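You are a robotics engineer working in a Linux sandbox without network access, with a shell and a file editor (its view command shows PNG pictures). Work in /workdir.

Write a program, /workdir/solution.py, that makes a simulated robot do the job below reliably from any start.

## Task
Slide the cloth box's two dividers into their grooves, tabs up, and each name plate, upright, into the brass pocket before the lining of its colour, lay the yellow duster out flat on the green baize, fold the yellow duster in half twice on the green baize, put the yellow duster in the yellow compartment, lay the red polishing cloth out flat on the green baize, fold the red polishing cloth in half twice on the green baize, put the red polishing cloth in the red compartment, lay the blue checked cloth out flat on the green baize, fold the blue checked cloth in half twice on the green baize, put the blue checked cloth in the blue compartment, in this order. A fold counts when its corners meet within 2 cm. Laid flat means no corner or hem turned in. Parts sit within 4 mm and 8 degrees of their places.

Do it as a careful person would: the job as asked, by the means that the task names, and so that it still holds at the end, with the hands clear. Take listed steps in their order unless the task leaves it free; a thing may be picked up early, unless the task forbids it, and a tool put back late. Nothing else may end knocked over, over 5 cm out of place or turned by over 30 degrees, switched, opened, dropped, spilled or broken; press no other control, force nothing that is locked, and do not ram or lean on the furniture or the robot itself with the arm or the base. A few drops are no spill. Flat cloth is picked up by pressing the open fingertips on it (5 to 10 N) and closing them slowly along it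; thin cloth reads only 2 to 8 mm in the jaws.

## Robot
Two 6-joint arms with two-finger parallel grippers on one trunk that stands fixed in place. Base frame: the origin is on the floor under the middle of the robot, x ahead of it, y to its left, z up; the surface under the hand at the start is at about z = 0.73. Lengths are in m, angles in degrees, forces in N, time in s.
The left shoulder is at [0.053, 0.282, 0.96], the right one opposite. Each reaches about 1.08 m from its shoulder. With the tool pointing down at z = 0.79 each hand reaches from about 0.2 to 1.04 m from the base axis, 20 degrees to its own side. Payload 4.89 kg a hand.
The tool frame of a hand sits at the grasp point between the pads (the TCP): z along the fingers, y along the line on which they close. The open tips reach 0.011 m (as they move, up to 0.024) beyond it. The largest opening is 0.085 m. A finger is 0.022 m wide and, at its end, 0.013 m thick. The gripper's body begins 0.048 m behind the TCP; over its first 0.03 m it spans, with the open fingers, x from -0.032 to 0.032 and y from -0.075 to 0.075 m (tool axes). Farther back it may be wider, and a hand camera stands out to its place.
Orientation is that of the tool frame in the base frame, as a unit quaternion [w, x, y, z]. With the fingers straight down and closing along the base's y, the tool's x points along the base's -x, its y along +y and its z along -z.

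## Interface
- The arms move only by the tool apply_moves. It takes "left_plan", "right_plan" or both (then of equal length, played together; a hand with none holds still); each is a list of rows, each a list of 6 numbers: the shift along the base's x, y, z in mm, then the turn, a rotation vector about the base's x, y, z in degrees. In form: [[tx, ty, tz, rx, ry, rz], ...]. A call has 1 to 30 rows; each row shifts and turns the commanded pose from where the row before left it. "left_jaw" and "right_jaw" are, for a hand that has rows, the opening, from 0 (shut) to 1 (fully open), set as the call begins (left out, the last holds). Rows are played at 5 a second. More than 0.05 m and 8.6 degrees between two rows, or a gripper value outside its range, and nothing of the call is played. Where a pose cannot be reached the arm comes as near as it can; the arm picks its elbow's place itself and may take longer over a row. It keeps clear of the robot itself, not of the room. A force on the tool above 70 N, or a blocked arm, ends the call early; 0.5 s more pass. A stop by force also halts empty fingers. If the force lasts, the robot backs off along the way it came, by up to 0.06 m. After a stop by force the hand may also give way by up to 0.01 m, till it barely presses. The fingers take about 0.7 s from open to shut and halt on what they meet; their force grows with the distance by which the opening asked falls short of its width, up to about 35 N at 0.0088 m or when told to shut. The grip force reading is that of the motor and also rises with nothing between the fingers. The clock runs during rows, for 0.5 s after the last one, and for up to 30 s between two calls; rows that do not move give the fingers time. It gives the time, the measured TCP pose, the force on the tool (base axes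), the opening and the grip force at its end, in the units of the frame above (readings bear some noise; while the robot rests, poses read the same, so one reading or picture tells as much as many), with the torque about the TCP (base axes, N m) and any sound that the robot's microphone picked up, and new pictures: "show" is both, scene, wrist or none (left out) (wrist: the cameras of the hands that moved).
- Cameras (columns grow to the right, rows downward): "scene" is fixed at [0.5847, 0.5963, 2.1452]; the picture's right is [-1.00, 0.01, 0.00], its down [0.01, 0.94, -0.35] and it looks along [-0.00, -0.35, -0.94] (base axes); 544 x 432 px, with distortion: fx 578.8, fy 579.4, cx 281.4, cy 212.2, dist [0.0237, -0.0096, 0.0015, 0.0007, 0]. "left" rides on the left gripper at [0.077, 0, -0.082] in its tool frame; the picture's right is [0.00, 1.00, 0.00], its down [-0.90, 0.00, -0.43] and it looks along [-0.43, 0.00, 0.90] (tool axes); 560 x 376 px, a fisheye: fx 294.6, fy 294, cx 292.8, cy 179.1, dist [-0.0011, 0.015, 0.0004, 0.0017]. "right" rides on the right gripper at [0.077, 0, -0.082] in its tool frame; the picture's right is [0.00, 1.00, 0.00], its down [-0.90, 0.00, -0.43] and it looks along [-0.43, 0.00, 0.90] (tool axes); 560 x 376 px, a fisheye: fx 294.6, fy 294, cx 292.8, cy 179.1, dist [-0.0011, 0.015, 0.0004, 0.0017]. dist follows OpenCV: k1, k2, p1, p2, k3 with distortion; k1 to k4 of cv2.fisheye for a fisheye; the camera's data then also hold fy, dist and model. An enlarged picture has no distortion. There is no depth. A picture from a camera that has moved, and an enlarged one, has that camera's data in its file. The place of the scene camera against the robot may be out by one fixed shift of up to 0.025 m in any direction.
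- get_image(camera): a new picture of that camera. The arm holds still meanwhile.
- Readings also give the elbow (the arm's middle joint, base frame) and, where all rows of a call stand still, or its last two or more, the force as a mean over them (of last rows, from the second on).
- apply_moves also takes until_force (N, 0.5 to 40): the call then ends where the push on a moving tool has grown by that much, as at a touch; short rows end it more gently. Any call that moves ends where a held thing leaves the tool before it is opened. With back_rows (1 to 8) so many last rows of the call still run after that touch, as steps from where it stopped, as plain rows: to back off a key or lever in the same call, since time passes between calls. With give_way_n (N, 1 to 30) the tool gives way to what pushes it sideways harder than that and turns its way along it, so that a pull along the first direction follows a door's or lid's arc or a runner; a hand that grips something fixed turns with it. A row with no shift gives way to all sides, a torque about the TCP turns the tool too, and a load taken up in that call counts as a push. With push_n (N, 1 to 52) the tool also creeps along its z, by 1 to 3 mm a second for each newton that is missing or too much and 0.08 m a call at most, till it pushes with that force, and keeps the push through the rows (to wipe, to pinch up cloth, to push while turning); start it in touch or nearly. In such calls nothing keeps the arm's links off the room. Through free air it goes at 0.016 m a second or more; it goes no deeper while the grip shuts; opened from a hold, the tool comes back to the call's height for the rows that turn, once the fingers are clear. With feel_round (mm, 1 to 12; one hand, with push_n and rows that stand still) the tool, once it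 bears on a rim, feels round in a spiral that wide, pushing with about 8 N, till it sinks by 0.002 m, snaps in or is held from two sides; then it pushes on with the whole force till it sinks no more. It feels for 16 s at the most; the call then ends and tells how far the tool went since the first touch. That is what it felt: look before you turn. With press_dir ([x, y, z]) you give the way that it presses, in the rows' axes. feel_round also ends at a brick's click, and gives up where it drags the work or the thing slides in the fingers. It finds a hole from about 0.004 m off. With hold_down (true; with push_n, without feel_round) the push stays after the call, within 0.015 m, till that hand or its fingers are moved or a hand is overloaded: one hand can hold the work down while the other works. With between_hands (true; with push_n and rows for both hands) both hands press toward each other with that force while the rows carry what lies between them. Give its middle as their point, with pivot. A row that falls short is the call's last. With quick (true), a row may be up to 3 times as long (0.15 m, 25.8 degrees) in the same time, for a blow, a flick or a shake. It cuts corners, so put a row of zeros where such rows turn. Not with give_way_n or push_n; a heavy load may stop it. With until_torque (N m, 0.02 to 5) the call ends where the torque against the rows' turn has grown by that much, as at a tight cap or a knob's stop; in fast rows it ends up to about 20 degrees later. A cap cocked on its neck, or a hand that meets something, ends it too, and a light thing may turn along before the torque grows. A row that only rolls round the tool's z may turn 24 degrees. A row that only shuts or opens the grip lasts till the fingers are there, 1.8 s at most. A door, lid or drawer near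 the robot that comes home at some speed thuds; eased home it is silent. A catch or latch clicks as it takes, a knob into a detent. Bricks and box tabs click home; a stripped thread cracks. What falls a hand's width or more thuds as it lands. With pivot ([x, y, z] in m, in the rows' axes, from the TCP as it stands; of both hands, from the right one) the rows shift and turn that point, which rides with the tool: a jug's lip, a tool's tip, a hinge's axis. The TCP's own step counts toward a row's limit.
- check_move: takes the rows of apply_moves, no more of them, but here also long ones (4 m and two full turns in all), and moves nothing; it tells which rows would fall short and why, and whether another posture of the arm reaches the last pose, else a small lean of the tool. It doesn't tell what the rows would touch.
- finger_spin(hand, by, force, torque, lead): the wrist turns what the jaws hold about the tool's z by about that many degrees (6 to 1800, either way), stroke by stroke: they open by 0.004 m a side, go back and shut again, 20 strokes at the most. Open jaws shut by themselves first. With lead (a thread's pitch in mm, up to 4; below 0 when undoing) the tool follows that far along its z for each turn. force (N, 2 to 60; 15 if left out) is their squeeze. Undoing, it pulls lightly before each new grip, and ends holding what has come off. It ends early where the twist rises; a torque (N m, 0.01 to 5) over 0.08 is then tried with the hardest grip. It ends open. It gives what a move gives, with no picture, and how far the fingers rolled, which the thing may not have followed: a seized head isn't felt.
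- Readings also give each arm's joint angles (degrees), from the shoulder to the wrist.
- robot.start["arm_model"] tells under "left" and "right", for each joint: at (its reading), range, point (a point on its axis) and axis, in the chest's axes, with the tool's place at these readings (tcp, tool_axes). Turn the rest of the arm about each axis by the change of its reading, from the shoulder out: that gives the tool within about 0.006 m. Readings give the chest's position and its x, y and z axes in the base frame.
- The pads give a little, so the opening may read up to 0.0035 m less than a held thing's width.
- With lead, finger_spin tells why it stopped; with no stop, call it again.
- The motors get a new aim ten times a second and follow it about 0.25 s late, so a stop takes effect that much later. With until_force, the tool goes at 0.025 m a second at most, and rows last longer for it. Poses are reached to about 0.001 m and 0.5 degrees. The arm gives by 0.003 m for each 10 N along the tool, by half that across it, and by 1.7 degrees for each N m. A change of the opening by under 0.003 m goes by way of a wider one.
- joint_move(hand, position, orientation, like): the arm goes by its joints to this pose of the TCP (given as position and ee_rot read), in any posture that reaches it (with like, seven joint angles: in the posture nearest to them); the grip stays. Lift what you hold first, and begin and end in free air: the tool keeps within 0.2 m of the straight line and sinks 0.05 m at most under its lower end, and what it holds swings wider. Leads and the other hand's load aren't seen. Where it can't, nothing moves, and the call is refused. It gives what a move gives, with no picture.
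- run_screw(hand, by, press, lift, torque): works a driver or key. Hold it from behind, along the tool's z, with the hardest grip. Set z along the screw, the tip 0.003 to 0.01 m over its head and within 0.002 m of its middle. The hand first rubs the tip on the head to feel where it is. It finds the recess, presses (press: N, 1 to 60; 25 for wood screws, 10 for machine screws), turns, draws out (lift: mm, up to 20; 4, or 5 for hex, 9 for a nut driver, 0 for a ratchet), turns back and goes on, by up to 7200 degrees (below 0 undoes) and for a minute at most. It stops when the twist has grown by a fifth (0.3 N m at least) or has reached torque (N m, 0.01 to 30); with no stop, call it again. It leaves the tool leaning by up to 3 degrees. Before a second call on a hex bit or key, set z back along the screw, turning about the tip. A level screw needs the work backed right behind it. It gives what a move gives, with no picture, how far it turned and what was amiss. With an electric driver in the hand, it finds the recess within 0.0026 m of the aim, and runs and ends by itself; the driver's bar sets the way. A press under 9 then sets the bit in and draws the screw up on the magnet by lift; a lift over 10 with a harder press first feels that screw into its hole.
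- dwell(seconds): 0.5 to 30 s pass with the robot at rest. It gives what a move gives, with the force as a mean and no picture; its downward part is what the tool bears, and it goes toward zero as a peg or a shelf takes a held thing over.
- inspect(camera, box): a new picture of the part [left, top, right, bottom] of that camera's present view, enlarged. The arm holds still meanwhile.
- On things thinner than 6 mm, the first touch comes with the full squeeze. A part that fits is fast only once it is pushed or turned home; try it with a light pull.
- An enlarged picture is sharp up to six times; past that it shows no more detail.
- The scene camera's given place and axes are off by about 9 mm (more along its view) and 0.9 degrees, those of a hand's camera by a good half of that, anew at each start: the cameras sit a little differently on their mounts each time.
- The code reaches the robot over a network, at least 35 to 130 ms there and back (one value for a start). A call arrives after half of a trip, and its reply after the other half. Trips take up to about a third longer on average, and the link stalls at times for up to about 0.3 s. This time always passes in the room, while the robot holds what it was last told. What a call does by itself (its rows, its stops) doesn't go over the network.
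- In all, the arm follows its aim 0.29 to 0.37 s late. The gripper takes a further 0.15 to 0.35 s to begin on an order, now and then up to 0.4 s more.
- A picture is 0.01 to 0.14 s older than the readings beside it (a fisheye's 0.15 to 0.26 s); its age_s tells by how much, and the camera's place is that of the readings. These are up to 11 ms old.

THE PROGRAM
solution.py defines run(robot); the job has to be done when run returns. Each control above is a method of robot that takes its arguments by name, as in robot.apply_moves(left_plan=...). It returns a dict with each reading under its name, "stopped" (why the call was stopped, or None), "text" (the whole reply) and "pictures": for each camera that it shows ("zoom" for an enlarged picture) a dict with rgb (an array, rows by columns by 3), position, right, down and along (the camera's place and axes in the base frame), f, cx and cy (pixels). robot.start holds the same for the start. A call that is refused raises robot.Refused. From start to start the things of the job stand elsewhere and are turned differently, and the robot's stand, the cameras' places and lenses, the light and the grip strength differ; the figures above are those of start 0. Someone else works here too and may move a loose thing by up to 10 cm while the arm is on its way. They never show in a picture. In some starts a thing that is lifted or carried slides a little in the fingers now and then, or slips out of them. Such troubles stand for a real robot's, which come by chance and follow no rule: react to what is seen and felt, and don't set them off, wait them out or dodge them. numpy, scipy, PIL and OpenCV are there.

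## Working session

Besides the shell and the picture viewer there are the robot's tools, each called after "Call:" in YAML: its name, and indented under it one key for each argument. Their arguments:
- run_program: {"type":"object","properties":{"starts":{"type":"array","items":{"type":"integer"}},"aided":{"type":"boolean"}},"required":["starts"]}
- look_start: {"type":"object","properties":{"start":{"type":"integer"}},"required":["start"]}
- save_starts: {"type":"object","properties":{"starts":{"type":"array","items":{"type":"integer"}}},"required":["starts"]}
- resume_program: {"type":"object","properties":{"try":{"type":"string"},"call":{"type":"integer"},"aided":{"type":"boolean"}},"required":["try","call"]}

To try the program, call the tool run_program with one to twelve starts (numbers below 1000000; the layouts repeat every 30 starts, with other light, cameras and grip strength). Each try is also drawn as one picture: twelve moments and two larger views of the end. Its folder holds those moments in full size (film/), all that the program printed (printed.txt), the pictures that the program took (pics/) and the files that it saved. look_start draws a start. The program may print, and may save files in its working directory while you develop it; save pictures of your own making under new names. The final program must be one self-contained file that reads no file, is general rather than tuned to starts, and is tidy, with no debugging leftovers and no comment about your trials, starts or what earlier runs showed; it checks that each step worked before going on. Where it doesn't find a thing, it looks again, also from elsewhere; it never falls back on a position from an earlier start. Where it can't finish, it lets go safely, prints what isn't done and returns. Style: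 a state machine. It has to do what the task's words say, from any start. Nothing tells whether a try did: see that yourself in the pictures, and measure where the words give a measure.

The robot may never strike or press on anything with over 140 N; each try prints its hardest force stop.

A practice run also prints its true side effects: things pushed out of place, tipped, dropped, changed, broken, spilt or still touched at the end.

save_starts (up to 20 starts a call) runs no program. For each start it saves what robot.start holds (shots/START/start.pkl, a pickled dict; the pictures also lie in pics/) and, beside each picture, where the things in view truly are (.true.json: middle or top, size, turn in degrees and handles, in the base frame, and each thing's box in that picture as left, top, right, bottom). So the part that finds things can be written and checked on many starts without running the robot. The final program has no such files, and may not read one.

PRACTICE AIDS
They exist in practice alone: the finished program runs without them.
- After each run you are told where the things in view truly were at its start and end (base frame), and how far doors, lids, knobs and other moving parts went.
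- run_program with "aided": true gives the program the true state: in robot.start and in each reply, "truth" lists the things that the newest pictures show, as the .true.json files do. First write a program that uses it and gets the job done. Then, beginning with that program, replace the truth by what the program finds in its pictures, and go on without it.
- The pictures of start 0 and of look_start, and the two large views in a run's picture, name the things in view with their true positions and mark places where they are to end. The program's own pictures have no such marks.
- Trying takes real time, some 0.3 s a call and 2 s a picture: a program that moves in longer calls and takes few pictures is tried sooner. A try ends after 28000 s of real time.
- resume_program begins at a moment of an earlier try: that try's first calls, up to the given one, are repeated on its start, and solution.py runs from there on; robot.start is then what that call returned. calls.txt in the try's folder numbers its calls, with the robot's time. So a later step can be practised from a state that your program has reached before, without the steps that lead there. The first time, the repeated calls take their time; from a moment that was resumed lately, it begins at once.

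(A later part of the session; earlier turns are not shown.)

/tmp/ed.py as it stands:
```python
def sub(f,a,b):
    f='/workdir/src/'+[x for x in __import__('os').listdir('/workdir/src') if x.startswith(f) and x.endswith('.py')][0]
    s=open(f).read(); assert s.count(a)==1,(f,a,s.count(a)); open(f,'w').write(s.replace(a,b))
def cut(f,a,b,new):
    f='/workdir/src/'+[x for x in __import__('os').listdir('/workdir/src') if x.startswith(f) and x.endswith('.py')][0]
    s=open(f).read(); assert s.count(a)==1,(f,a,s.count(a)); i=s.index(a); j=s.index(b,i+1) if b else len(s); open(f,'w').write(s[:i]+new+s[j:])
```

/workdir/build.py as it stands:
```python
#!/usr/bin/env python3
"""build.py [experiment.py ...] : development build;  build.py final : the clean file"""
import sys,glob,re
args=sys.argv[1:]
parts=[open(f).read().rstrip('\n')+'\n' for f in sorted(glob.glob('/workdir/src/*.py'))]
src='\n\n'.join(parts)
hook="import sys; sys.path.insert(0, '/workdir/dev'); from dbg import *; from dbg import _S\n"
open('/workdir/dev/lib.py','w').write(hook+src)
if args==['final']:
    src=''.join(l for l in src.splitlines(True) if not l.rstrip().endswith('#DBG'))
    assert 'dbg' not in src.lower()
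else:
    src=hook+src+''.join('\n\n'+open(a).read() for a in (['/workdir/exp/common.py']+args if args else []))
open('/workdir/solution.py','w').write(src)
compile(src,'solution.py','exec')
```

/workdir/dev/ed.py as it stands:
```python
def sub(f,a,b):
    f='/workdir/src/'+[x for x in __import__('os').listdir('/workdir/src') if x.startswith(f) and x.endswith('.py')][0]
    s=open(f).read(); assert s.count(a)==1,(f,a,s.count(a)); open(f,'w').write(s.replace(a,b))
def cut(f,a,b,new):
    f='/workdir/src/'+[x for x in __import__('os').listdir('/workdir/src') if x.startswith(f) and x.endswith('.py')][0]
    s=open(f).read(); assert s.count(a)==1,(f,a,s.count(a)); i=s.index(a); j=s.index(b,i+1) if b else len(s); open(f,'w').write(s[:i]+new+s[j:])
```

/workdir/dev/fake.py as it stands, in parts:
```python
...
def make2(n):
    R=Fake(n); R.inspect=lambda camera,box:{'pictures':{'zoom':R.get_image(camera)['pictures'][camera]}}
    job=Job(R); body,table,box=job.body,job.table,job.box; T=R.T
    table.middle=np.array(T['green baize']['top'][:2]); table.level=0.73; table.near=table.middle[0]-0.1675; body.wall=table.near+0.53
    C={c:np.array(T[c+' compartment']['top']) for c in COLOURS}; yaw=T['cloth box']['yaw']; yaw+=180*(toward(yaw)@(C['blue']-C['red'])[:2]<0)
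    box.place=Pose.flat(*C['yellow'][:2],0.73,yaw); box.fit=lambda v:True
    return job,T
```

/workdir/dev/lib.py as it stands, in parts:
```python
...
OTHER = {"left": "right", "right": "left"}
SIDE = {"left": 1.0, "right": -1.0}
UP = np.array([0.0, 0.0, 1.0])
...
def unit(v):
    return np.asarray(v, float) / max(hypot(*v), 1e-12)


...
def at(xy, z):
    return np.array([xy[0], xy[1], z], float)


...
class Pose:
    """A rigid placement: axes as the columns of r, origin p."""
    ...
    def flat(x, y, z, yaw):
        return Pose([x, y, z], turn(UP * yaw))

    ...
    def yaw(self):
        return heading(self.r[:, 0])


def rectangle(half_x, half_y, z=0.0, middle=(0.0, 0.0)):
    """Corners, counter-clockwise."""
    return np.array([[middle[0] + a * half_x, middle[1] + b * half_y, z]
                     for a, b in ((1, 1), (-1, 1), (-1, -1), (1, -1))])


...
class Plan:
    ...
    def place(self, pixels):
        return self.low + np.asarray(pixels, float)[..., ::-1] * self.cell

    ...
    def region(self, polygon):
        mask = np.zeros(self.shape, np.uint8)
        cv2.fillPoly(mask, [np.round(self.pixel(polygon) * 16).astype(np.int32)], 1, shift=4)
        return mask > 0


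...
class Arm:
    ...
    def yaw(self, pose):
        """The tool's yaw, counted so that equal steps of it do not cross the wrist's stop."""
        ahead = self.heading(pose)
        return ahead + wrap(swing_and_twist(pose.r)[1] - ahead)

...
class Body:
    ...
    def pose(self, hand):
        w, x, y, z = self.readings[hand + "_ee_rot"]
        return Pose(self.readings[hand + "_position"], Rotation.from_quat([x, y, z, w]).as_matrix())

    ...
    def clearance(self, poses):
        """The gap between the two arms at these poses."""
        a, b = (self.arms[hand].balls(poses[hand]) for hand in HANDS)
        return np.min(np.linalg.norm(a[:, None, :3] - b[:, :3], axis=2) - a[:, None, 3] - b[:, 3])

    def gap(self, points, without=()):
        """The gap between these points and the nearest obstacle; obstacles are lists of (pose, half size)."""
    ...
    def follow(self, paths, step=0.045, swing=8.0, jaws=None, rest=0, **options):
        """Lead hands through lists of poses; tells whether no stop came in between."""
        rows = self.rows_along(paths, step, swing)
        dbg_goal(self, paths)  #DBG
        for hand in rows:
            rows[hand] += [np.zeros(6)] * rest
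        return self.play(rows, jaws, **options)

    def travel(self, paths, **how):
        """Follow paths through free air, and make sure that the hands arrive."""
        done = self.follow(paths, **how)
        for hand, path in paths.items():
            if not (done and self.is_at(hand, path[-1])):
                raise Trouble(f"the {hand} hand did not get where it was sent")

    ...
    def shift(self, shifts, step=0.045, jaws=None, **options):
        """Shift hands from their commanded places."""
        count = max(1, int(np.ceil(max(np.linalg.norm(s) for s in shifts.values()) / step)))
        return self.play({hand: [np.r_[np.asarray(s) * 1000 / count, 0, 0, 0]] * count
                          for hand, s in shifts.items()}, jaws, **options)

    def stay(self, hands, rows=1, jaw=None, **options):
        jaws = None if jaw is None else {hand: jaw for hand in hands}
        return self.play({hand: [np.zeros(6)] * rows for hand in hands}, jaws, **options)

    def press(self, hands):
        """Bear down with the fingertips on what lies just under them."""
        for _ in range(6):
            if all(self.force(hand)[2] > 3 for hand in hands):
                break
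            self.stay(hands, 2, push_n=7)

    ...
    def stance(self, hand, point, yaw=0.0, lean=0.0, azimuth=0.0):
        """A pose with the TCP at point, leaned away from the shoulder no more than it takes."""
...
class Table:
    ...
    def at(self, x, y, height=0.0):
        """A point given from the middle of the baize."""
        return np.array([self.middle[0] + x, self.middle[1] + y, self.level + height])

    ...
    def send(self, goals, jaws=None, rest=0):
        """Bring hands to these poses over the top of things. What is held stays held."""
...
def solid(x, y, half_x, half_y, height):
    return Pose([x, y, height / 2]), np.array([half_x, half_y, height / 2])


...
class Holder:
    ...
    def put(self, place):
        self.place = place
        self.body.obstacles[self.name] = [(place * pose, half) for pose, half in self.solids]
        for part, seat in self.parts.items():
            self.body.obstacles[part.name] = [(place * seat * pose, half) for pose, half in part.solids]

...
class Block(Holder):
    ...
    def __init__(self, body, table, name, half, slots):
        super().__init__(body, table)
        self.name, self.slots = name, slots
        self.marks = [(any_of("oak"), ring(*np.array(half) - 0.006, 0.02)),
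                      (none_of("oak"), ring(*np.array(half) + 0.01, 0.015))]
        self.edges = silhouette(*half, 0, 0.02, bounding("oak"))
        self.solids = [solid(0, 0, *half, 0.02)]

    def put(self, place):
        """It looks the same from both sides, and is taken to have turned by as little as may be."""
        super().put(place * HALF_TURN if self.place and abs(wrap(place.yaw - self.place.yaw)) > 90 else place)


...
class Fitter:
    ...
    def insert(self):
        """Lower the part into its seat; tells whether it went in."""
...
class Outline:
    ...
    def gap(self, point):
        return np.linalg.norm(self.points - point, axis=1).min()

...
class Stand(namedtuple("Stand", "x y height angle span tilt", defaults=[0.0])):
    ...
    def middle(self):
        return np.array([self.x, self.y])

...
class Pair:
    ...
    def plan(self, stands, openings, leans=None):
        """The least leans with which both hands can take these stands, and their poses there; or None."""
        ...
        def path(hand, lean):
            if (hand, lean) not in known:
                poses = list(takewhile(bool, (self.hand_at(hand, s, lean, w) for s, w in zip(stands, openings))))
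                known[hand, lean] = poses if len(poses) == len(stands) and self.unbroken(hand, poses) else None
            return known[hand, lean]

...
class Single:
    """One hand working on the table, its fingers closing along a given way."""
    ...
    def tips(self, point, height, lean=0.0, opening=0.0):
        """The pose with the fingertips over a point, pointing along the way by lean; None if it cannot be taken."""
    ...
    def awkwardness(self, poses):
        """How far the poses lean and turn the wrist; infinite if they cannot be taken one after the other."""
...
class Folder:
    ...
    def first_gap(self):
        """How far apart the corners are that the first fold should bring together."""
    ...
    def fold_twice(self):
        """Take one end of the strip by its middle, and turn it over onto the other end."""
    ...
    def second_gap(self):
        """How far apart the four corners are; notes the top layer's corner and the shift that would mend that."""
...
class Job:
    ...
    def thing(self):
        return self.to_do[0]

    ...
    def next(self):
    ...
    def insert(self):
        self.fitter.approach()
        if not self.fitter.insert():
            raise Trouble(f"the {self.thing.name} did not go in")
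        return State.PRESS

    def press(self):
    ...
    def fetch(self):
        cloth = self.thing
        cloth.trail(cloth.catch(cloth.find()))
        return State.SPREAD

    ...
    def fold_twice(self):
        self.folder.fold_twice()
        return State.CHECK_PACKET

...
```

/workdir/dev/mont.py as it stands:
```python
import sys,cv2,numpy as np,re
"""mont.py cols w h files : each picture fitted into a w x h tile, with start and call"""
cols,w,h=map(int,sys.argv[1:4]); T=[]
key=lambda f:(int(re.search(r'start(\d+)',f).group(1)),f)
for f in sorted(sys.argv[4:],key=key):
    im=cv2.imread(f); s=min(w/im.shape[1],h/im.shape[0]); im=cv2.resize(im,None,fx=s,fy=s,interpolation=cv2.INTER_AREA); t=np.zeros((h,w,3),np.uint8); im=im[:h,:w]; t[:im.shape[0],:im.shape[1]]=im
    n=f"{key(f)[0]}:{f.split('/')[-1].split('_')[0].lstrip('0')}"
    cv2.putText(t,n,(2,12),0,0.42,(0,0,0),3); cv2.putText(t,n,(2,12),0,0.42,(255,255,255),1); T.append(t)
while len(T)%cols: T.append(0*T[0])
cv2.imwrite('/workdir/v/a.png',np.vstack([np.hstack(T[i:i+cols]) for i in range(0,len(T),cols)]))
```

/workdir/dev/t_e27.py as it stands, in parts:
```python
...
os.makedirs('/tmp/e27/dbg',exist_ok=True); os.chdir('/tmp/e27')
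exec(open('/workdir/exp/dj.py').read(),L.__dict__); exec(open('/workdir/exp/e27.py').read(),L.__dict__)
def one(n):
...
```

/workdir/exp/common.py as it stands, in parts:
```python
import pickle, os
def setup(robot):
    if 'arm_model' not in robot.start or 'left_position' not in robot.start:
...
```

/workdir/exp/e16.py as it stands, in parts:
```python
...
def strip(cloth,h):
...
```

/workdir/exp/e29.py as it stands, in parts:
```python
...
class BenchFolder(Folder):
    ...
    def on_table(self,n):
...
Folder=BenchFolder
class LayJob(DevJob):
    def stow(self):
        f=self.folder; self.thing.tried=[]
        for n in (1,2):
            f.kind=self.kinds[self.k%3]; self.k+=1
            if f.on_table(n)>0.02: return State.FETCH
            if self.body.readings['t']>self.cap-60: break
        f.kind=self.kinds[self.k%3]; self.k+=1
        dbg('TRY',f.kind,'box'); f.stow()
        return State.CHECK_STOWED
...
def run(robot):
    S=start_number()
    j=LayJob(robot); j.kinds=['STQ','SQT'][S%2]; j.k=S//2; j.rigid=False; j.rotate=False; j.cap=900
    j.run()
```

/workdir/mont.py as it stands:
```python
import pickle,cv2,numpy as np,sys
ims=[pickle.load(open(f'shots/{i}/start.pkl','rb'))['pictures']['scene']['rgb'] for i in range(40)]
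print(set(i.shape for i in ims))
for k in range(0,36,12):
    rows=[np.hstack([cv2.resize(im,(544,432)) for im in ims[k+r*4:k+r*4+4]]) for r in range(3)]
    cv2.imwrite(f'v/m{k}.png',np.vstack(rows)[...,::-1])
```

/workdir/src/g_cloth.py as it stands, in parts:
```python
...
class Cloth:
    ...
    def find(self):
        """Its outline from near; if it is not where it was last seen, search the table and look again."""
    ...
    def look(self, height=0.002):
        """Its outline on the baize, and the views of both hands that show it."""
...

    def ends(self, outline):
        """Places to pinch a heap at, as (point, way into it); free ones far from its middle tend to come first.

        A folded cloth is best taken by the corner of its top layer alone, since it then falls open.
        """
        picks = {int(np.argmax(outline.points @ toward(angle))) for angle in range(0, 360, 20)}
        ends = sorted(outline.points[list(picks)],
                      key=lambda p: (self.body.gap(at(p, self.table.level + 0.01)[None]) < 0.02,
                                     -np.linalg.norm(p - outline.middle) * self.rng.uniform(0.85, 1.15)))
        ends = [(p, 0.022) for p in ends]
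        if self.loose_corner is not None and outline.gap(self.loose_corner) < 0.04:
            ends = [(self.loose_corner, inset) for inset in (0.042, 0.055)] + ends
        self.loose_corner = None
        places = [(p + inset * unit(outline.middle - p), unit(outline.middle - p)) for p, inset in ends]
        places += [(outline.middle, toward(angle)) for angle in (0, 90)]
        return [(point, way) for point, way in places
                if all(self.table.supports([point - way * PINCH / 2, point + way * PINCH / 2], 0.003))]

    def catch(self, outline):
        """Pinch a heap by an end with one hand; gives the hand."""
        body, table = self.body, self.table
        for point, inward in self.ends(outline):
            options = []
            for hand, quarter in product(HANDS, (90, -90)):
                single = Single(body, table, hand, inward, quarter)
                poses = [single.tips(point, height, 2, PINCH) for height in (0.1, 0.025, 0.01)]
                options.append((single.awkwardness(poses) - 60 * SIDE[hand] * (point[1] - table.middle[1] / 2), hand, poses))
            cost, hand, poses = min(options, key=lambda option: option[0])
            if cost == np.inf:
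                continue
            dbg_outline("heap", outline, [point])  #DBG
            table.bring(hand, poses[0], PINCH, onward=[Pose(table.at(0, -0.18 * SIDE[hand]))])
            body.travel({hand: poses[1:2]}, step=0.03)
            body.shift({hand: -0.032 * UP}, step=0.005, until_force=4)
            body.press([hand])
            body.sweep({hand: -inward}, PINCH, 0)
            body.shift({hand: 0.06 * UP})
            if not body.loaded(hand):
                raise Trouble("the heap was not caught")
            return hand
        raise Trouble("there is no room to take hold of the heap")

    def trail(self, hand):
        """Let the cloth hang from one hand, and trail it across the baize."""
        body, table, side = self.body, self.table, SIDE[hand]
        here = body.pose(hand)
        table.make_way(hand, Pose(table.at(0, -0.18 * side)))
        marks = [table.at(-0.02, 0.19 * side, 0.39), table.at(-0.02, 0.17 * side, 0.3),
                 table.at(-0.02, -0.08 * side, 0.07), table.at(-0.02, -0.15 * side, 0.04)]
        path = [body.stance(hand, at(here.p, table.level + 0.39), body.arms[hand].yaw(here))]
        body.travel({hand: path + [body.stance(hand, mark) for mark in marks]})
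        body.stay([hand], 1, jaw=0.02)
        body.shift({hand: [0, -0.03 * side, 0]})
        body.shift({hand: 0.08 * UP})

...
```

```bash
cd /workdir; sed -n 28,94p src/c_table.py; grep -n "OTHER\b" src/*.py | head -3; grep -n "def rectangle" -A4 src/a_geometry.py; grep -n "Cloth(" src/*.py dev/*.py exp/e2*.py | cut -c1-120 | head
```

```text
    for view in views:
        view.pose = view.given
    fit = fit_edges(views, [Edge(a, b, between("green", "pale")) for a, b in sides(rectangle(*BAIZE_HALF))],
                    lambda numbers: Pose.flat(*numbers[:4] + (*middle, level, 0)),
                    [0.03, 0.03, level_sigma, 3] + [4, 4, 4, 0.5, 0.5, 0.5] * 2, [0.03, 0.01, 0.003, 0.001],
                    lambda numbers, view: view.given.nudged(mount(numbers, view.camera)))
    dbg("calibration", fit.numbers, fit.found)  #DBG
    if np.sort(fit.found)[1] < 60:
        raise Trouble("too little of the baize's edge was seen")
    return fit.place, {hand: mount(fit.numbers, hand) for hand in HANDS}


class Table:
    """Where the baize and the table are, and the places where idle hands wait."""

    def __init__(self, body):
        self.body = body
        self.middle = self.level = self.near = None

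    def at(self, x, y, height=0.0):
        """A point given from the middle of the baize."""
        return np.array([self.middle[0] + x, self.middle[1] + y, self.level + height])

    def shared_spot(self, height=0.0):
        """A point over the baize that both hands reach well."""
        return self.at(-0.03, np.clip(-self.middle[1], -0.07, 0.07), height)

    def waiting_pose(self, hand, busy=()):
        """Where a hand waits: high up on its own side, and well clear of these poses of the other one."""
        base, here, side = self.body.arms[hand].base, self.body.pose(hand), SIDE[hand]
        spot = self.at(-0.08, 0.44 * side, 0.25)
        spot[1] = side * max(side * spot[1], abs(base[1]) + 0.08, *(side * pose.p[1] + 0.27 for pose in busy))
        way = spot[:2] - base[:2]
        pose = self.body.stance(hand, at(base[:2] + unit(way) * np.clip(hypot(*way), 0.4, 0.75), spot[2]))
        return here if here.p[2] > spot[2] - 0.03 and side * (here.p[1] - pose.p[1]) > -0.02 else pose

    def make_way(self, hand, *poses):
        """Send the other hand out of the way of one that is to take these poses."""
        self.send({OTHER[hand]: self.waiting_pose(OTHER[hand], [self.body.pose(hand), *poses])})

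    def bring(self, hand, pose, jaw=None, rest=0, onward=()):
        """Send one hand to a pose, and the other out of its way there and on through more poses."""
        aside = self.waiting_pose(OTHER[hand], [self.body.pose(hand), pose, *onward])
        self.send({OTHER[hand]: aside, hand: pose}, None if jaw is None else {hand: jaw}, rest)

    def send(self, goals, jaws=None, rest=0):
        """Bring hands to these poses over the top of things. What is held stays held."""
        body = self.body
        jaws = {hand: width for hand, width in (jaws or {}).items() if not body.loaded(hand)}
        goals = {hand: goal for hand, goal in goals.items() if hand in jaws or not body.is_at(hand, goal)}
        if not goals:
            return
        paths = {}
        for hand, goal in goals.items():
            here = body.pose(hand)
            paths[hand] = [self.raised(hand, here), self.raised(hand, goal), goal]
        keep = [k for k in range(2) if any(
            np.linalg.norm(path[k].p - (path[2] if k else body.pose(hand)).p) > 0.005 for hand, path in paths.items())]
        paths = {hand: [path[k] for k in keep + [2]] for hand, path in paths.items()}
        if len(paths) == 1 or body.passable(paths):
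            body.hurry(paths, jaws=jaws, rest=rest)
            return
        for hand in sorted(paths, key=lambda hand: not body.passable({hand: paths[hand]})):
            body.hurry({hand: paths[hand]}, jaws={hand: jaws[hand]} if hand in jaws else None, rest=rest)

    def raised(self, hand, pose, height=0.125):
        """The pose lifted to at least this height, and drawn toward the shoulder if the arm is too short for that."""
src/a_geometry.py:16:OTHER = {"left": "right", "right": "left"}
src/c_table.py:66:        self.send({OTHER[hand]: self.waiting_pose(OTHER[hand], [self.body.pose(hand), *poses])})
src/c_table.py:70:        aside = self.waiting_pose(OTHER[hand], [self.body.pose(hand), pose, *onward])
108:def rectangle(half_x, half_y, z=0.0, middle=(0.0, 0.0)):
109-    """Corners, counter-clockwise."""
110-    return np.array([[middle[0] + a * half_x, middle[1] + b * half_y, z]
111-                     for a, b in ((1, 1), (-1, 1), (-1, -1), (1, -1))])
112-
src/z_job.py:59:        self.cloths = [Cloth(name, colour, body, table, self.box) for colour, name in CLOTHS.items()]
dev/lib.py:2787:        self.cloths = [Cloth(name, colour, body, table, self.box) for colour, name in CLOTHS.items()]
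dev/t_fold.py:7:    true_obstacles(body,table); c=Cloth('red',body,table); out=[]
dev/t_o.py:15:        b=Body(R); T=Table(b); _,T.middle,T.level,T.near=pickle.load(open(f'cal/{s}.pkl','rb')); c=Cloth('
dev/t_prof.py:5:    body,table,T=make(n); R=body.robot; m=table.middle; out=[]; c=Cloth('red',body,table)
```

```bash
cd /workdir; cat > /tmp/p3.py <<'E'
import sys; sys.path.insert(0,'/workdir/dev')
from ed import sub
sub('g_','''    def ends(self, outline):
        """Places to pinch a heap at, as (point, way into it); free ones far from its middle tend to come first.
''','''    def fetch(self, blocks):
        """Bring it to the baize from wherever it is."""
        outline = self.find()
        snag = next((block for block in blocks if np.any(outline.mask & block.surroundings(outline.plan))), None)
        hand = self.catch(outline, snag)
        if snag:
            self.draw_off(hand, snag)
        self.trail(hand)

    def ends(self, outline, origin):
        """Places to pinch a heap at, as (point, way into it); those far from the origin tend to come first.
''')
sub('g_','''        ends = sorted(outline.points[list(picks)],
                      key=lambda p: (self.body.gap(at(p, self.table.level + 0.01)[None]) < 0.02,
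                                     -np.linalg.norm(p - outline.middle) * self.rng.uniform(0.85, 1.15)))
''','''        ends = sorted(outline.points[list(picks)], key=lambda p: -np.linalg.norm(p - origin) * self.rng.uniform(0.85, 1.15))
''')
sub('g_','''    def catch(self, outline):
        """Pinch a heap by an end with one hand; gives the hand."""
        body, table = self.body, self.table
        for point, inward in self.ends(outline):
            options = []
''','''    def catch(self, outline, snag=None):
        """Pinch a heap by an end with one hand, leaving room for the other one at a snag; gives the hand."""
        body, table = self.body, self.table
        for point, inward in self.ends(outline, snag.place.p[:2] if snag else outline.middle):
            leftward = 600 * (point[1] - snag.place.p[1]) if snag else 60 * (point[1] - table.middle[1] / 2)
            options = []
''')
sub('g_','''single.awkwardness(poses) - 60 * SIDE[hand] * (point[1] - table.middle[1] / 2), hand, poses))''','''single.awkwardness(poses) - SIDE[hand] * leftward, hand, poses))''')
sub('g_','''    def trail(self, hand):
''','''    def draw_off(self, hand, block):
        """Draw the cloth away from a block that it lies against, while the other hand holds that down."""
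        body, table, other, here = self.body, self.table, OTHER[hand], self.body.pose(hand)
        away, options = unit((here.p - block.place.p)[:2]), []
        for lean, quarter in product((0, 15, 30), (90, -90)):
            single = Single(body, table, other, away, quarter)
            poses = [single.tips(block.place.p[:2] - 0.015 * away, height, lean) for height in (0.12, 0.045, 0.024)]
            if all(poses) and min(body.clearance({hand: here, other: pose}) for pose in poses) > 0.02:
                options.append((single.awkwardness(poses) + lean, poses))
        dbg("draw off", hand, block.name, len(options))  #DBG
        if options:
            above, *down = min(options, key=lambda option: option[0])[1]
            table.send({other: above}, {other: 0}, rest=1)
            body.travel({other: down}, step=0.02)
            body.press([other])
            body.stay([other], 2, push_n=20, hold_down=True)
            body.follow({hand: [body.stance(hand, table.at(-0.02, 0.05 * SIDE[hand], 0.2), body.arms[hand].yaw(here))]},
                        until_force=20)
            body.shift({other: 0.1 * UP})

    def trail(self, hand):
''')
sub('d_','''        self.solids = [solid(0, 0, *half, 0.02)]

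''','''        self.half, self.solids = np.array(half), [solid(0, 0, *half, 0.02)]

    def surroundings(self, plan):
        """The cells of a plan that it stands on or just beside."""
        return plan.region(self.place(rectangle(*self.half + 0.008)))

''')
sub('z_','''        cloth = self.thing
        cloth.trail(cloth.catch(cloth.find()))
''','''        self.thing.fetch([block for block in self.holders[1:] if block.place])
''')
E
python3 /tmp/p3.py; python3 build.py; cat dev/bench.py | head -30; python3 dev/bench.py 036 | cut -c1-1500
```

```text
import sys,re,glob
for d in sorted(glob.glob(f'/workdir/runs/{sys.argv[1]}_start*'),key=lambda d:int(d.split('start')[1])):
    out=[]
    for l in open(d+'/log.txt'):
        t=re.match(r'\[c(\d+) t(\d+)',l)
        if not t: continue
        b=l.split('] ',1)[1].strip(); w=re.sub(r'[\[\]]',' ',b).split()
        if w[0]=='PEEK': out.append(f"{w[1]}{w[2]}({w[4]},{float(w[5]):.2f}{'f' if w[6]=='True' else ''})")
        elif w[0] in('GAP1','GAP2','GAP3'): out.append(f"g{w[0][3]}={float(w[1])*1000:.0f}")
        elif w[0]=='CARRIED': out.append('C')
        elif w[0]=='FLAT': out.append(f'FLAT@{t.group(2)}')
        elif w[0]=='hold': out.append(w[1][0])
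        elif w[0]=='ear': out.append('e%.0f'%(max(map(float,w[1:5]))*1000))
        elif w[0]=='TROUBLE' and 'layers' not in b: out.append('T!')
        elif w[0] in('BUG','NOWAY'): out.append(w[0])
    print(d.split('start')[1],' '.join(out))
91 l l h h FLAT@410 g1=16 g1=4 g2=5 g3=34 T! l h h FLAT@717 g1=14 g1=12 g2=18 g2=14 g3=54 T! s h l h h h FLAT@1075 g1=4 g2=20 g2=16 g2=19 g2=9 T! g2=13 g2=17 g2=34 g2=18 l s h FLAT@1412 g1=6 g2=12 g2=7 g3=24 T! h FLAT@1617 g1=14 g1=13 g2=10 g2=10 T! l s h FLAT@1909 g1=7 g2=11 g2=10 g3=52 T! l s l h T! s T! h FLAT@2245 g1=18 g1=12 g2=16 g2=17 g2=21 g2=25 h h FLAT@2476 g1=9 g1=6 g2=10 g2=6 g3=6
93 s h e8 FLAT@386 g1=5 g2=18 g2=8 g3=30 T! h h FLAT@616 g1=9 g2=10 g2=15 g3=25 T! l h h h e12 e7 h h h h e10 FLAT@1130 g1=7 g2=14 g2=11 g3=25 T! l s h l s e20 e16 f e15 h e22 e21 f e17 e24 h e16 e14 f h e16 e12 f e8 h h e12 e10 h h e10 e7 FLAT@2224 g1=8 g2=23 g2=10 g3=10 s l h h FLAT@2501 g1=10 g1=8 T! g1=24 g1=16 g1=9 T! g1=28 g1=23 g1=19 g1=13 g2=22 g2=7 T! g2=28 g2=24 g2=25 g2=22
94 T! T! l h FLAT@462 g1=11 g1=9 g2=18 g2=6 g3=67 T! s s h l h FLAT@796 g1=13 g1=11 g2=23 g2=15 g2=12 g3=60 T! s l h s l s h FLAT@1151 g1=3 g2=9 g3=29 T! h h h FLAT@1379 g1=15 g1=9 T! g1=8 g2=14 g2=16 g3=5 l h FLAT@1695 g1=6 g2=13 g2=12 g3=48 T! s l s s l h h h FLAT@2092 g1=13 g1=6 g2=10 g2=10 g3=23 l s s h T! s l h h FLAT@2427 g1=4 g2=15 g2=9 g3=11
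97 T! l s s l h e9 h T! e14 h f h e11 e14 h f h T! e13 h f h FLAT@935 g1=16 g1=19 g1=16 g2=16 g2=16 g2=13 g3=21 T! s l l h s T! s e16 f e15 e10 f h e10 e12 h e13 f h e16 s h e13 f s h h e16 e8 f h e18 e21 f h e20 e18 f e16 e8 f h h e10 f FLAT@2412 g1=9 g1=9 g2=19 g2=10 g3=75
99 l h h e10 h f h FLAT@499 g1=20 g1=12 g2=90 l s s l s h h e8 e23 h e11 e8 FLAT@941 g1=9 g2=20 g2=14 g2=14 g3=44 T! s l s s s l l T! s h h FLAT@1421 g1=8 g2=8 g3=11 l h FLAT@1640 g1=8 g2=20 g2=8 g3=10 l h FLAT@1849 g1=14 g1=9 g2=12 g2=15 g3=27 T! T! s s l l h e9 h FLAT@2255 g1=6 g2=6 g3=30
101 l h FLAT@354 g1=10 g1=13 g2=20 g2=9 g3=46 T! T! h T! h s s h h e8 FLAT@748 g1=8 g2=13 g2=10 g3=7 l h FLAT@962 g1=4 T! g1=8 g2=40 g2=32 g2=17 g2=31 s h h FLAT@1279 g1=10 g1=4 g2=14 g2=7 g3=26 T! h s T! h h h FLAT@1620 g1=46 l h h h FLAT@1782 g1=9 g2=12 g2=12 g3=8 l s l h h h FLAT@2128 g1=9 g1=4 g2=7 l h e15 e15 h h e8 f
106 l s h FLAT@399 g1=8 g2=14 g2=9 g3=56 T! s l s l s s s l s s l h e9 FLAT@940 g1=20 g1=14 g2=22 g2=16 g2=16 g3=10 s h FLAT@1171 g1=25 g1=9 g2=88 s s l s h T! h h FLAT@1454 g1=13 g1=12 g2=11 g2=11 g3=8 s l h h e10 h h FLAT@1807 g1=30 g1=103 h l s l s T! s s e9 h e14 f h e12 f h h e8 e8 f e13 h e10 FLAT@2491 g1=91
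109 T! T! T! T! T! T! h h FLAT@616 g1=22 h l h h e9 e8 FLAT@822 g1=39 g1=20 g1=21 g1=21 h h s h h s h s f FLAT@1191 g1=13 g1=8 g2=16 g2=7 g3=18 l s h h FLAT@1473 g1=10 g1=13 g2=11 g2=15 g3=6 s l h h e15 e13 f h h f h FLAT@1965 g1=12 g1=7 g2=20 l s s s T! l h s s h h h h h T! e7 f h
114 h l s l s h FLAT@434 g1=8 g2=12 g2=9 g3=5 l h FLAT@629 g1=7 g2=11 g2=8 g3=6 s s l s T! s s s l s s s l h h h T! h h T! h f T! h T! h h h T! h T! f h h f h e24 e27 f h T! s T! s T! s T! l l s h h h T! h h f e22 e19 f h h f e17 e21 f e18 e14 f e14 e20 f h h f T! h h h
116 s l h h FLAT@414 g1=19 g1=10 g2=20 g2=11 g3=31 T! T! l h FLAT@693 g1=11 g1=10 g2=17 g2=14 g2=15 g3=46 T! l s e9 e11 FLAT@968 g1=12 g1=9 g2=7 g3=27 T! h h e8 e8 FLAT@1250 g1=18 g1=10 g2=19 g2=15 g2=14 g3=8 s l l T! s s l T! l s h FLAT@1653 g1=23 g1=21 g1=18 g1=18 h l h h FLAT@1845 g1=24 g1=11 g2=15 g2=13 g3=45 l h e7 FLAT@2096 g1=9 g2=16 g2=7 g3=23
118 s h l l h s h h h h h h h h e14 e12 f s h h s h h s h e15 h h h FLAT@1109 g1=10 g1=4 g2=16 g2=9 g3=16 s s l s h h h FLAT@1445 g1=11 g1=7 g2=60 s l s s l s T! h T! h h h e10 f h h FLAT@1918 g1=8 g2=129 s h s l h s e10 h e14 e11 f e10 FLAT@2312 g1=59 h l h h e12 e12 h
119 T! T! T! T! s h e8 e9 FLAT@639 g1=14 g1=5 g2=23 g2=8 g3=12 l h FLAT@888 g1=7 g2=8 g3=21 T! s l T! s s s l h h h h e21 e15 f e16 s s s h e15 e17 s e20 f e16 e13 h e12 f h e8 FLAT@1874 g1=9 g1=4 g2=17 g2=10 T! g2=11 g2=11 g3=12 s s s h s h FLAT@2323 g1=15 g1=10 g2=79 s l h FLAT@2515 g1=45
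```

```bash
cd /workdir; cat > dev/why.py <<'E'
import sys,re,glob,numpy as np,collections
C=collections.Counter(); ex=collections.defaultdict(list)
for d in sorted(glob.glob(f'/workdir/runs/{sys.argv[1]}_start*')):
    if d.endswith('114'): continue
    last=None; o=None
    for l in open(d+'/log.txt'):
        t=re.match(r'\[c(\d+) t(\d+)',l)
        if not t: continue
        b=l.split('] ',1)[1].strip(); w=re.sub(r'[\[\]]',' ',b).split()
        if w[0]=='open?':
            v=np.array(w[1:],float); a,s,m,st,ov=v[0],v[1:5],v[5:9],v[9],v[10:12]
            if last in('hem','flaw'):
                if a<0.06: r='far'
                elif m.max()>0.032: r='bigear'
                elif a<0.0704-1.5*m.max()**2: r='area'
                elif s.min()<0.261: r='side'
                elif st>max(0.011,m.max()): r='stray'
                elif ov.max()>0.013: r='over'
                elif m.max()>0.0068: r='ear%d'%np.argmax(m)
                else: r='FLAT'
                C[last,r]+=1; ex[r].append((d,int(t.group(1)),a,s.min(),m.max(),st,ov.max()))
            last=None
        elif w[0]=='hold': last=w[1]
        elif w[0]=='TROUBLE': C[last,'T '+' '.join(w[2:7])]+=1; last=None
for k in sorted(C,key=str): print(k,C[k])
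if len(sys.argv)>2:
    import os
    F=[]
    for r in sys.argv[2:]:
        for d,c,*v in ex[r]:
            F+=glob.glob(f'{d}/dbg/{c:04d}_*')[:1]
    print(len(F)); os.system('python3 /workdir/dev/mont.py 7 280 228 '+' '.join(F[:42]))
E
python3 dev/why.py 036 area side stray over
```

```text
('flaw', 'FLAT') 2
('flaw', 'area') 8
('flaw', 'ear1') 1
('flaw', 'ear2') 6
('flaw', 'ear3') 1
('flaw', 'over') 2
('flaw', 'side') 9
('flaw', 'stray') 2
('hem', 'FLAT') 46
('hem', 'T the cloth was not caught') 8
('hem', 'area') 27
('hem', 'ear0') 9
('hem', 'ear1') 10
('hem', 'ear2') 11
('hem', 'ear3') 11
('hem', 'far') 30
('hem', 'over') 7
('hem', 'side') 24
('hem', 'stray') 16
('leg', 'T the cloth was not caught') 4
('side', 'T the cloth was not caught') 3
('side', 'T the left hand did not') 1
('span', 'T the cloth was not caught') 2
(None, "T the cloth's edge was not") 8
(None, 'T the blue checked cloth does') 1
(None, 'T the first divider did not') 3
(None, 'T the heap was not caught') 3
(None, 'T the left hand did not') 2
(None, 'T the red name plate did') 3
(None, 'T the red polishing cloth does') 3
(None, 'T the right hand did not') 4
(None, 'T the yellow duster does not') 16
(None, 'T the yellow duster is not') 1
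(None, 'T the yellow name plate did') 1
93
```

View /workdir/v/a.png

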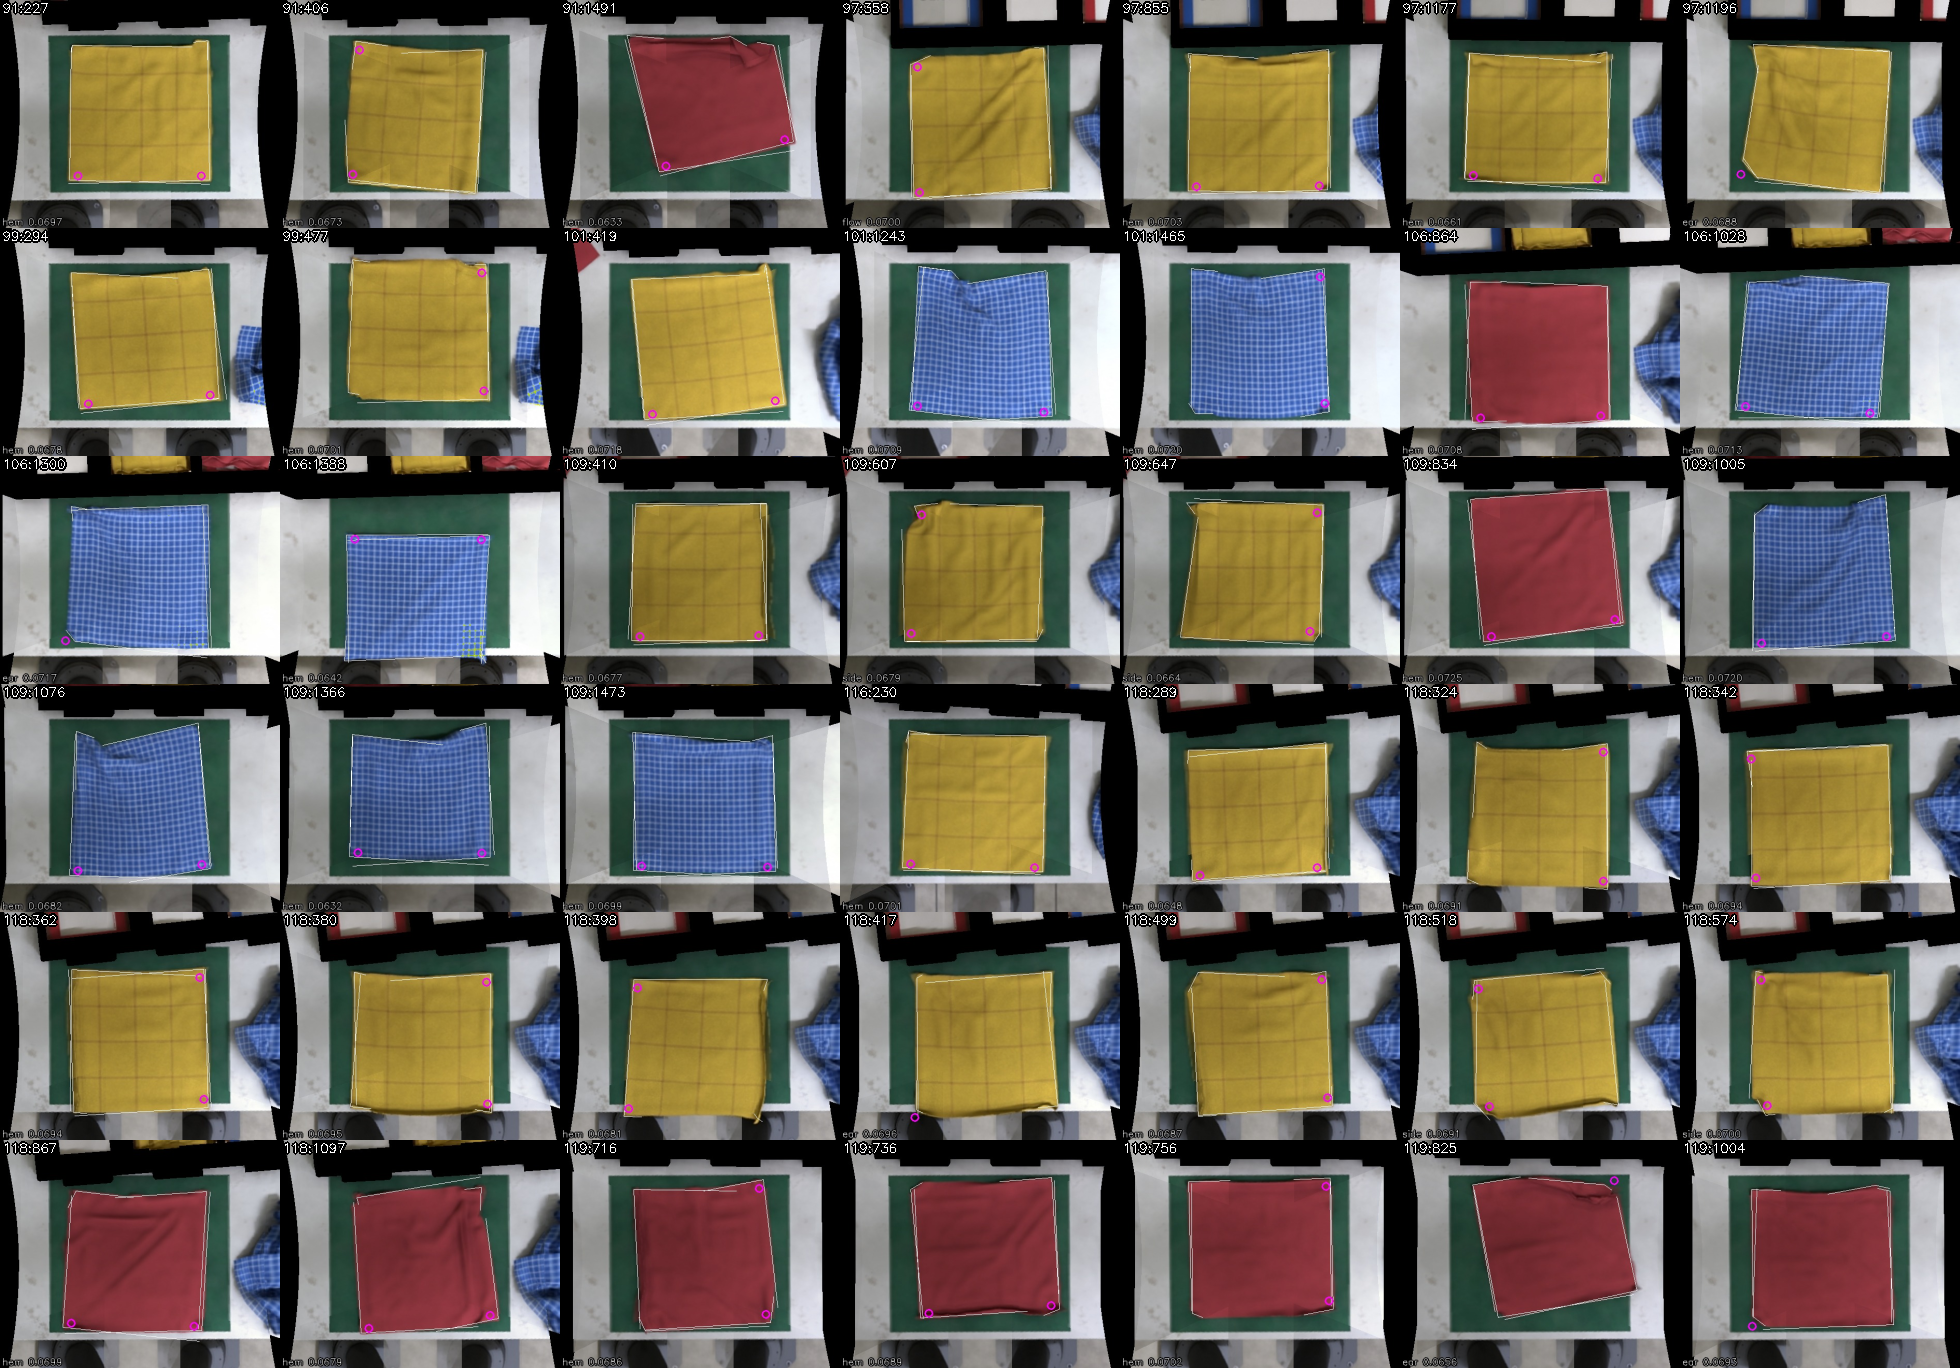

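```bash
cd /workdir; python3 - <<'E'
s=open('exp/e29.py').read()
s=s.replace("        for n in (1,2):\n","        for n in (1,2) if self.thing.colour=='yellow' or self.cloths[0] not in self.to_do else ():\n")
s=s.replace("j.cap=900\n","j.cap=900\n    if S in (24,12): j.rigid=True; j.order=[2,3,4]; j.cloths=j.cloths[2:]+j.cloths[:2]; j.yellow=j.cloths[1]\n    else: j.yellow=j.cloths[0]\n").replace("self.cloths[0] not in self.to_do","self.yellow not in self.to_do")
open('exp/e29.py','w').write(s)
E
python3 build.py exp/dj.py exp/e29.py; cat > dev/t_b29.py <<'E'
from fake import *
import os,traceback
os.makedirs('dbg',exist_ok=True)
exec(open('/workdir/exp/dj.py').read(),L.__dict__); L._S=_S; exec(open('/workdir/exp/e29.py').read(),L.__dict__)
for n in map(int,sys.argv[1:]):
    job,T=make2(n); R=job.body.robot; m=job.table.middle; out=[]; box=job.box; box.put(box.place)
    L.dbg=lambda *a: out.append(str(a[:4])+str(a[4] if len(a)>4 and a[0]=='carry' else '')) if a[0] in('carry','draw off') else None
    L.dbg_outline=lambda *a:None
    sq=lambda x0,x1,y0,y1:np.array([(x0,y0),(x1,y0),(x1,y1),(x0,y1)])+m
    c=job.cloths[0]
    for kind in 'STQ':
      try:
        R.polys=[(c.colour,sq(-0.136,0.136,-0.136,0.136))]; o,_=c.look(); f=L.Folder(c,o); f.kind=kind
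        R.polys=[(c.colour,sq(0,0.136,-0.136,0.136))]; f.first_gap(); f.fold_twice(); R.polys=[(c.colour,sq(0,0.136,*((0,0.136) if f.end==0 else (-0.136,0))))]; f.second_gap()
        R.polys=[(c.colour,sq(-0.103,0.033,0.247,0.383))]; out.append(round(f.on_table(1),3)); f.on_table(2); R.polys=[]; f.stow()
      except Trouble as e: out.append('!'+str(e))
    # snag
    P=T['red name plate']; blk=job.holders[2]; blk.put(Pose.flat(*P['centre'][:2],0.73,P['yaw'])); c=job.cloths[2]; b=np.array(T['blue checked cloth']['centre'][:2])
    R.polys=[('blue',rectangle(0.05,0.085,0,(P['centre'][0]+0.02,P['centre'][1]+0.12))[:,:2])]; c.middle=b; t=R.t
    try: c.fetch([blk]); out.append(R.t-t)
    except Trouble as e: out.append('!'+str(e))
    print(n,*out,sep='\n  ')
E
cd dev; python3 t_b29.py 24 12 2>&1 | cut -c1-150; rm -rf dbg
```

```text
Traceback (most recent call last):
  File "/workdir/dev/t_b29.py", line 4, in <module>
    exec(open('/workdir/exp/dj.py').read(),L.__dict__); L._S=_S; exec(open('/workdir/exp/e29.py').read(),L.__dict__)
                                                             ^^
NameError: name '_S' is not defined
```

```bash
cd /workdir/dev; sed -i 's/ L._S=_S;//' t_b29.py; python3 t_b29.py 24 12 2>&1 | cut -c1-150; rm -rf dbg
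```

```text
24
  ('carry', 'S', 'left', -90)14.597952304315779
  0.003
  ('carry', 'S', 'left', -90)14.671286948298743
  ('carry', 'S', 'left', 90)15.425282029286151
  ('carry', 'S', 'left', 90)15.425282029286151
  ('carry', 'T', 'left', -90)14.36155619340488
  0.003
  ('carry', 'T', 'left', -90)14.475469858817277
  ('carry', 'T', 'left', 90)15.679857726760137
  ('carry', 'T', 'left', 90)15.679857726760137
  ('carry', 'Q', 'left', -90)16.22551606099062
  0.002
  ('carry', 'Q', 'left', -90)10.970597091063357
  ('carry', 'Q', 'right', -90)4.742734162182973
  ('carry', 'Q', 'right', -90)4.742734162182973
  ('draw off', 'left', 'plate block', 5)
  34.60000000000019
12
  ('carry', 'S', 'left', -90)15.398402185937833
  0.004
  ('carry', 'S', 'left', 90)14.769081072136906
  ('carry', 'S', 'right', -90)5.667458524129918
  ('carry', 'S', 'right', -90)5.667458524129918
  ('carry', 'T', 'left', -90)15.023620966346094
  0.004
  ('carry', 'T', 'left', 90)14.98384947671282
  ('carry', 'T', 'right', -90)5.539227650662621
  ('carry', 'T', 'right', -90)5.539227650662621
  ('carry', 'Q', 'left', -90)19.1274477608009
  0.004
  ('carry', 'Q', 'left', -90)11.578251472217232
  ('carry', 'Q', 'right', -90)-3.966639126141329
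  ('carry', 'Q', 'right', -90)-3.966639126141329
  ('draw off', 'left', 'plate block', 6)
  34.60000000000025
```

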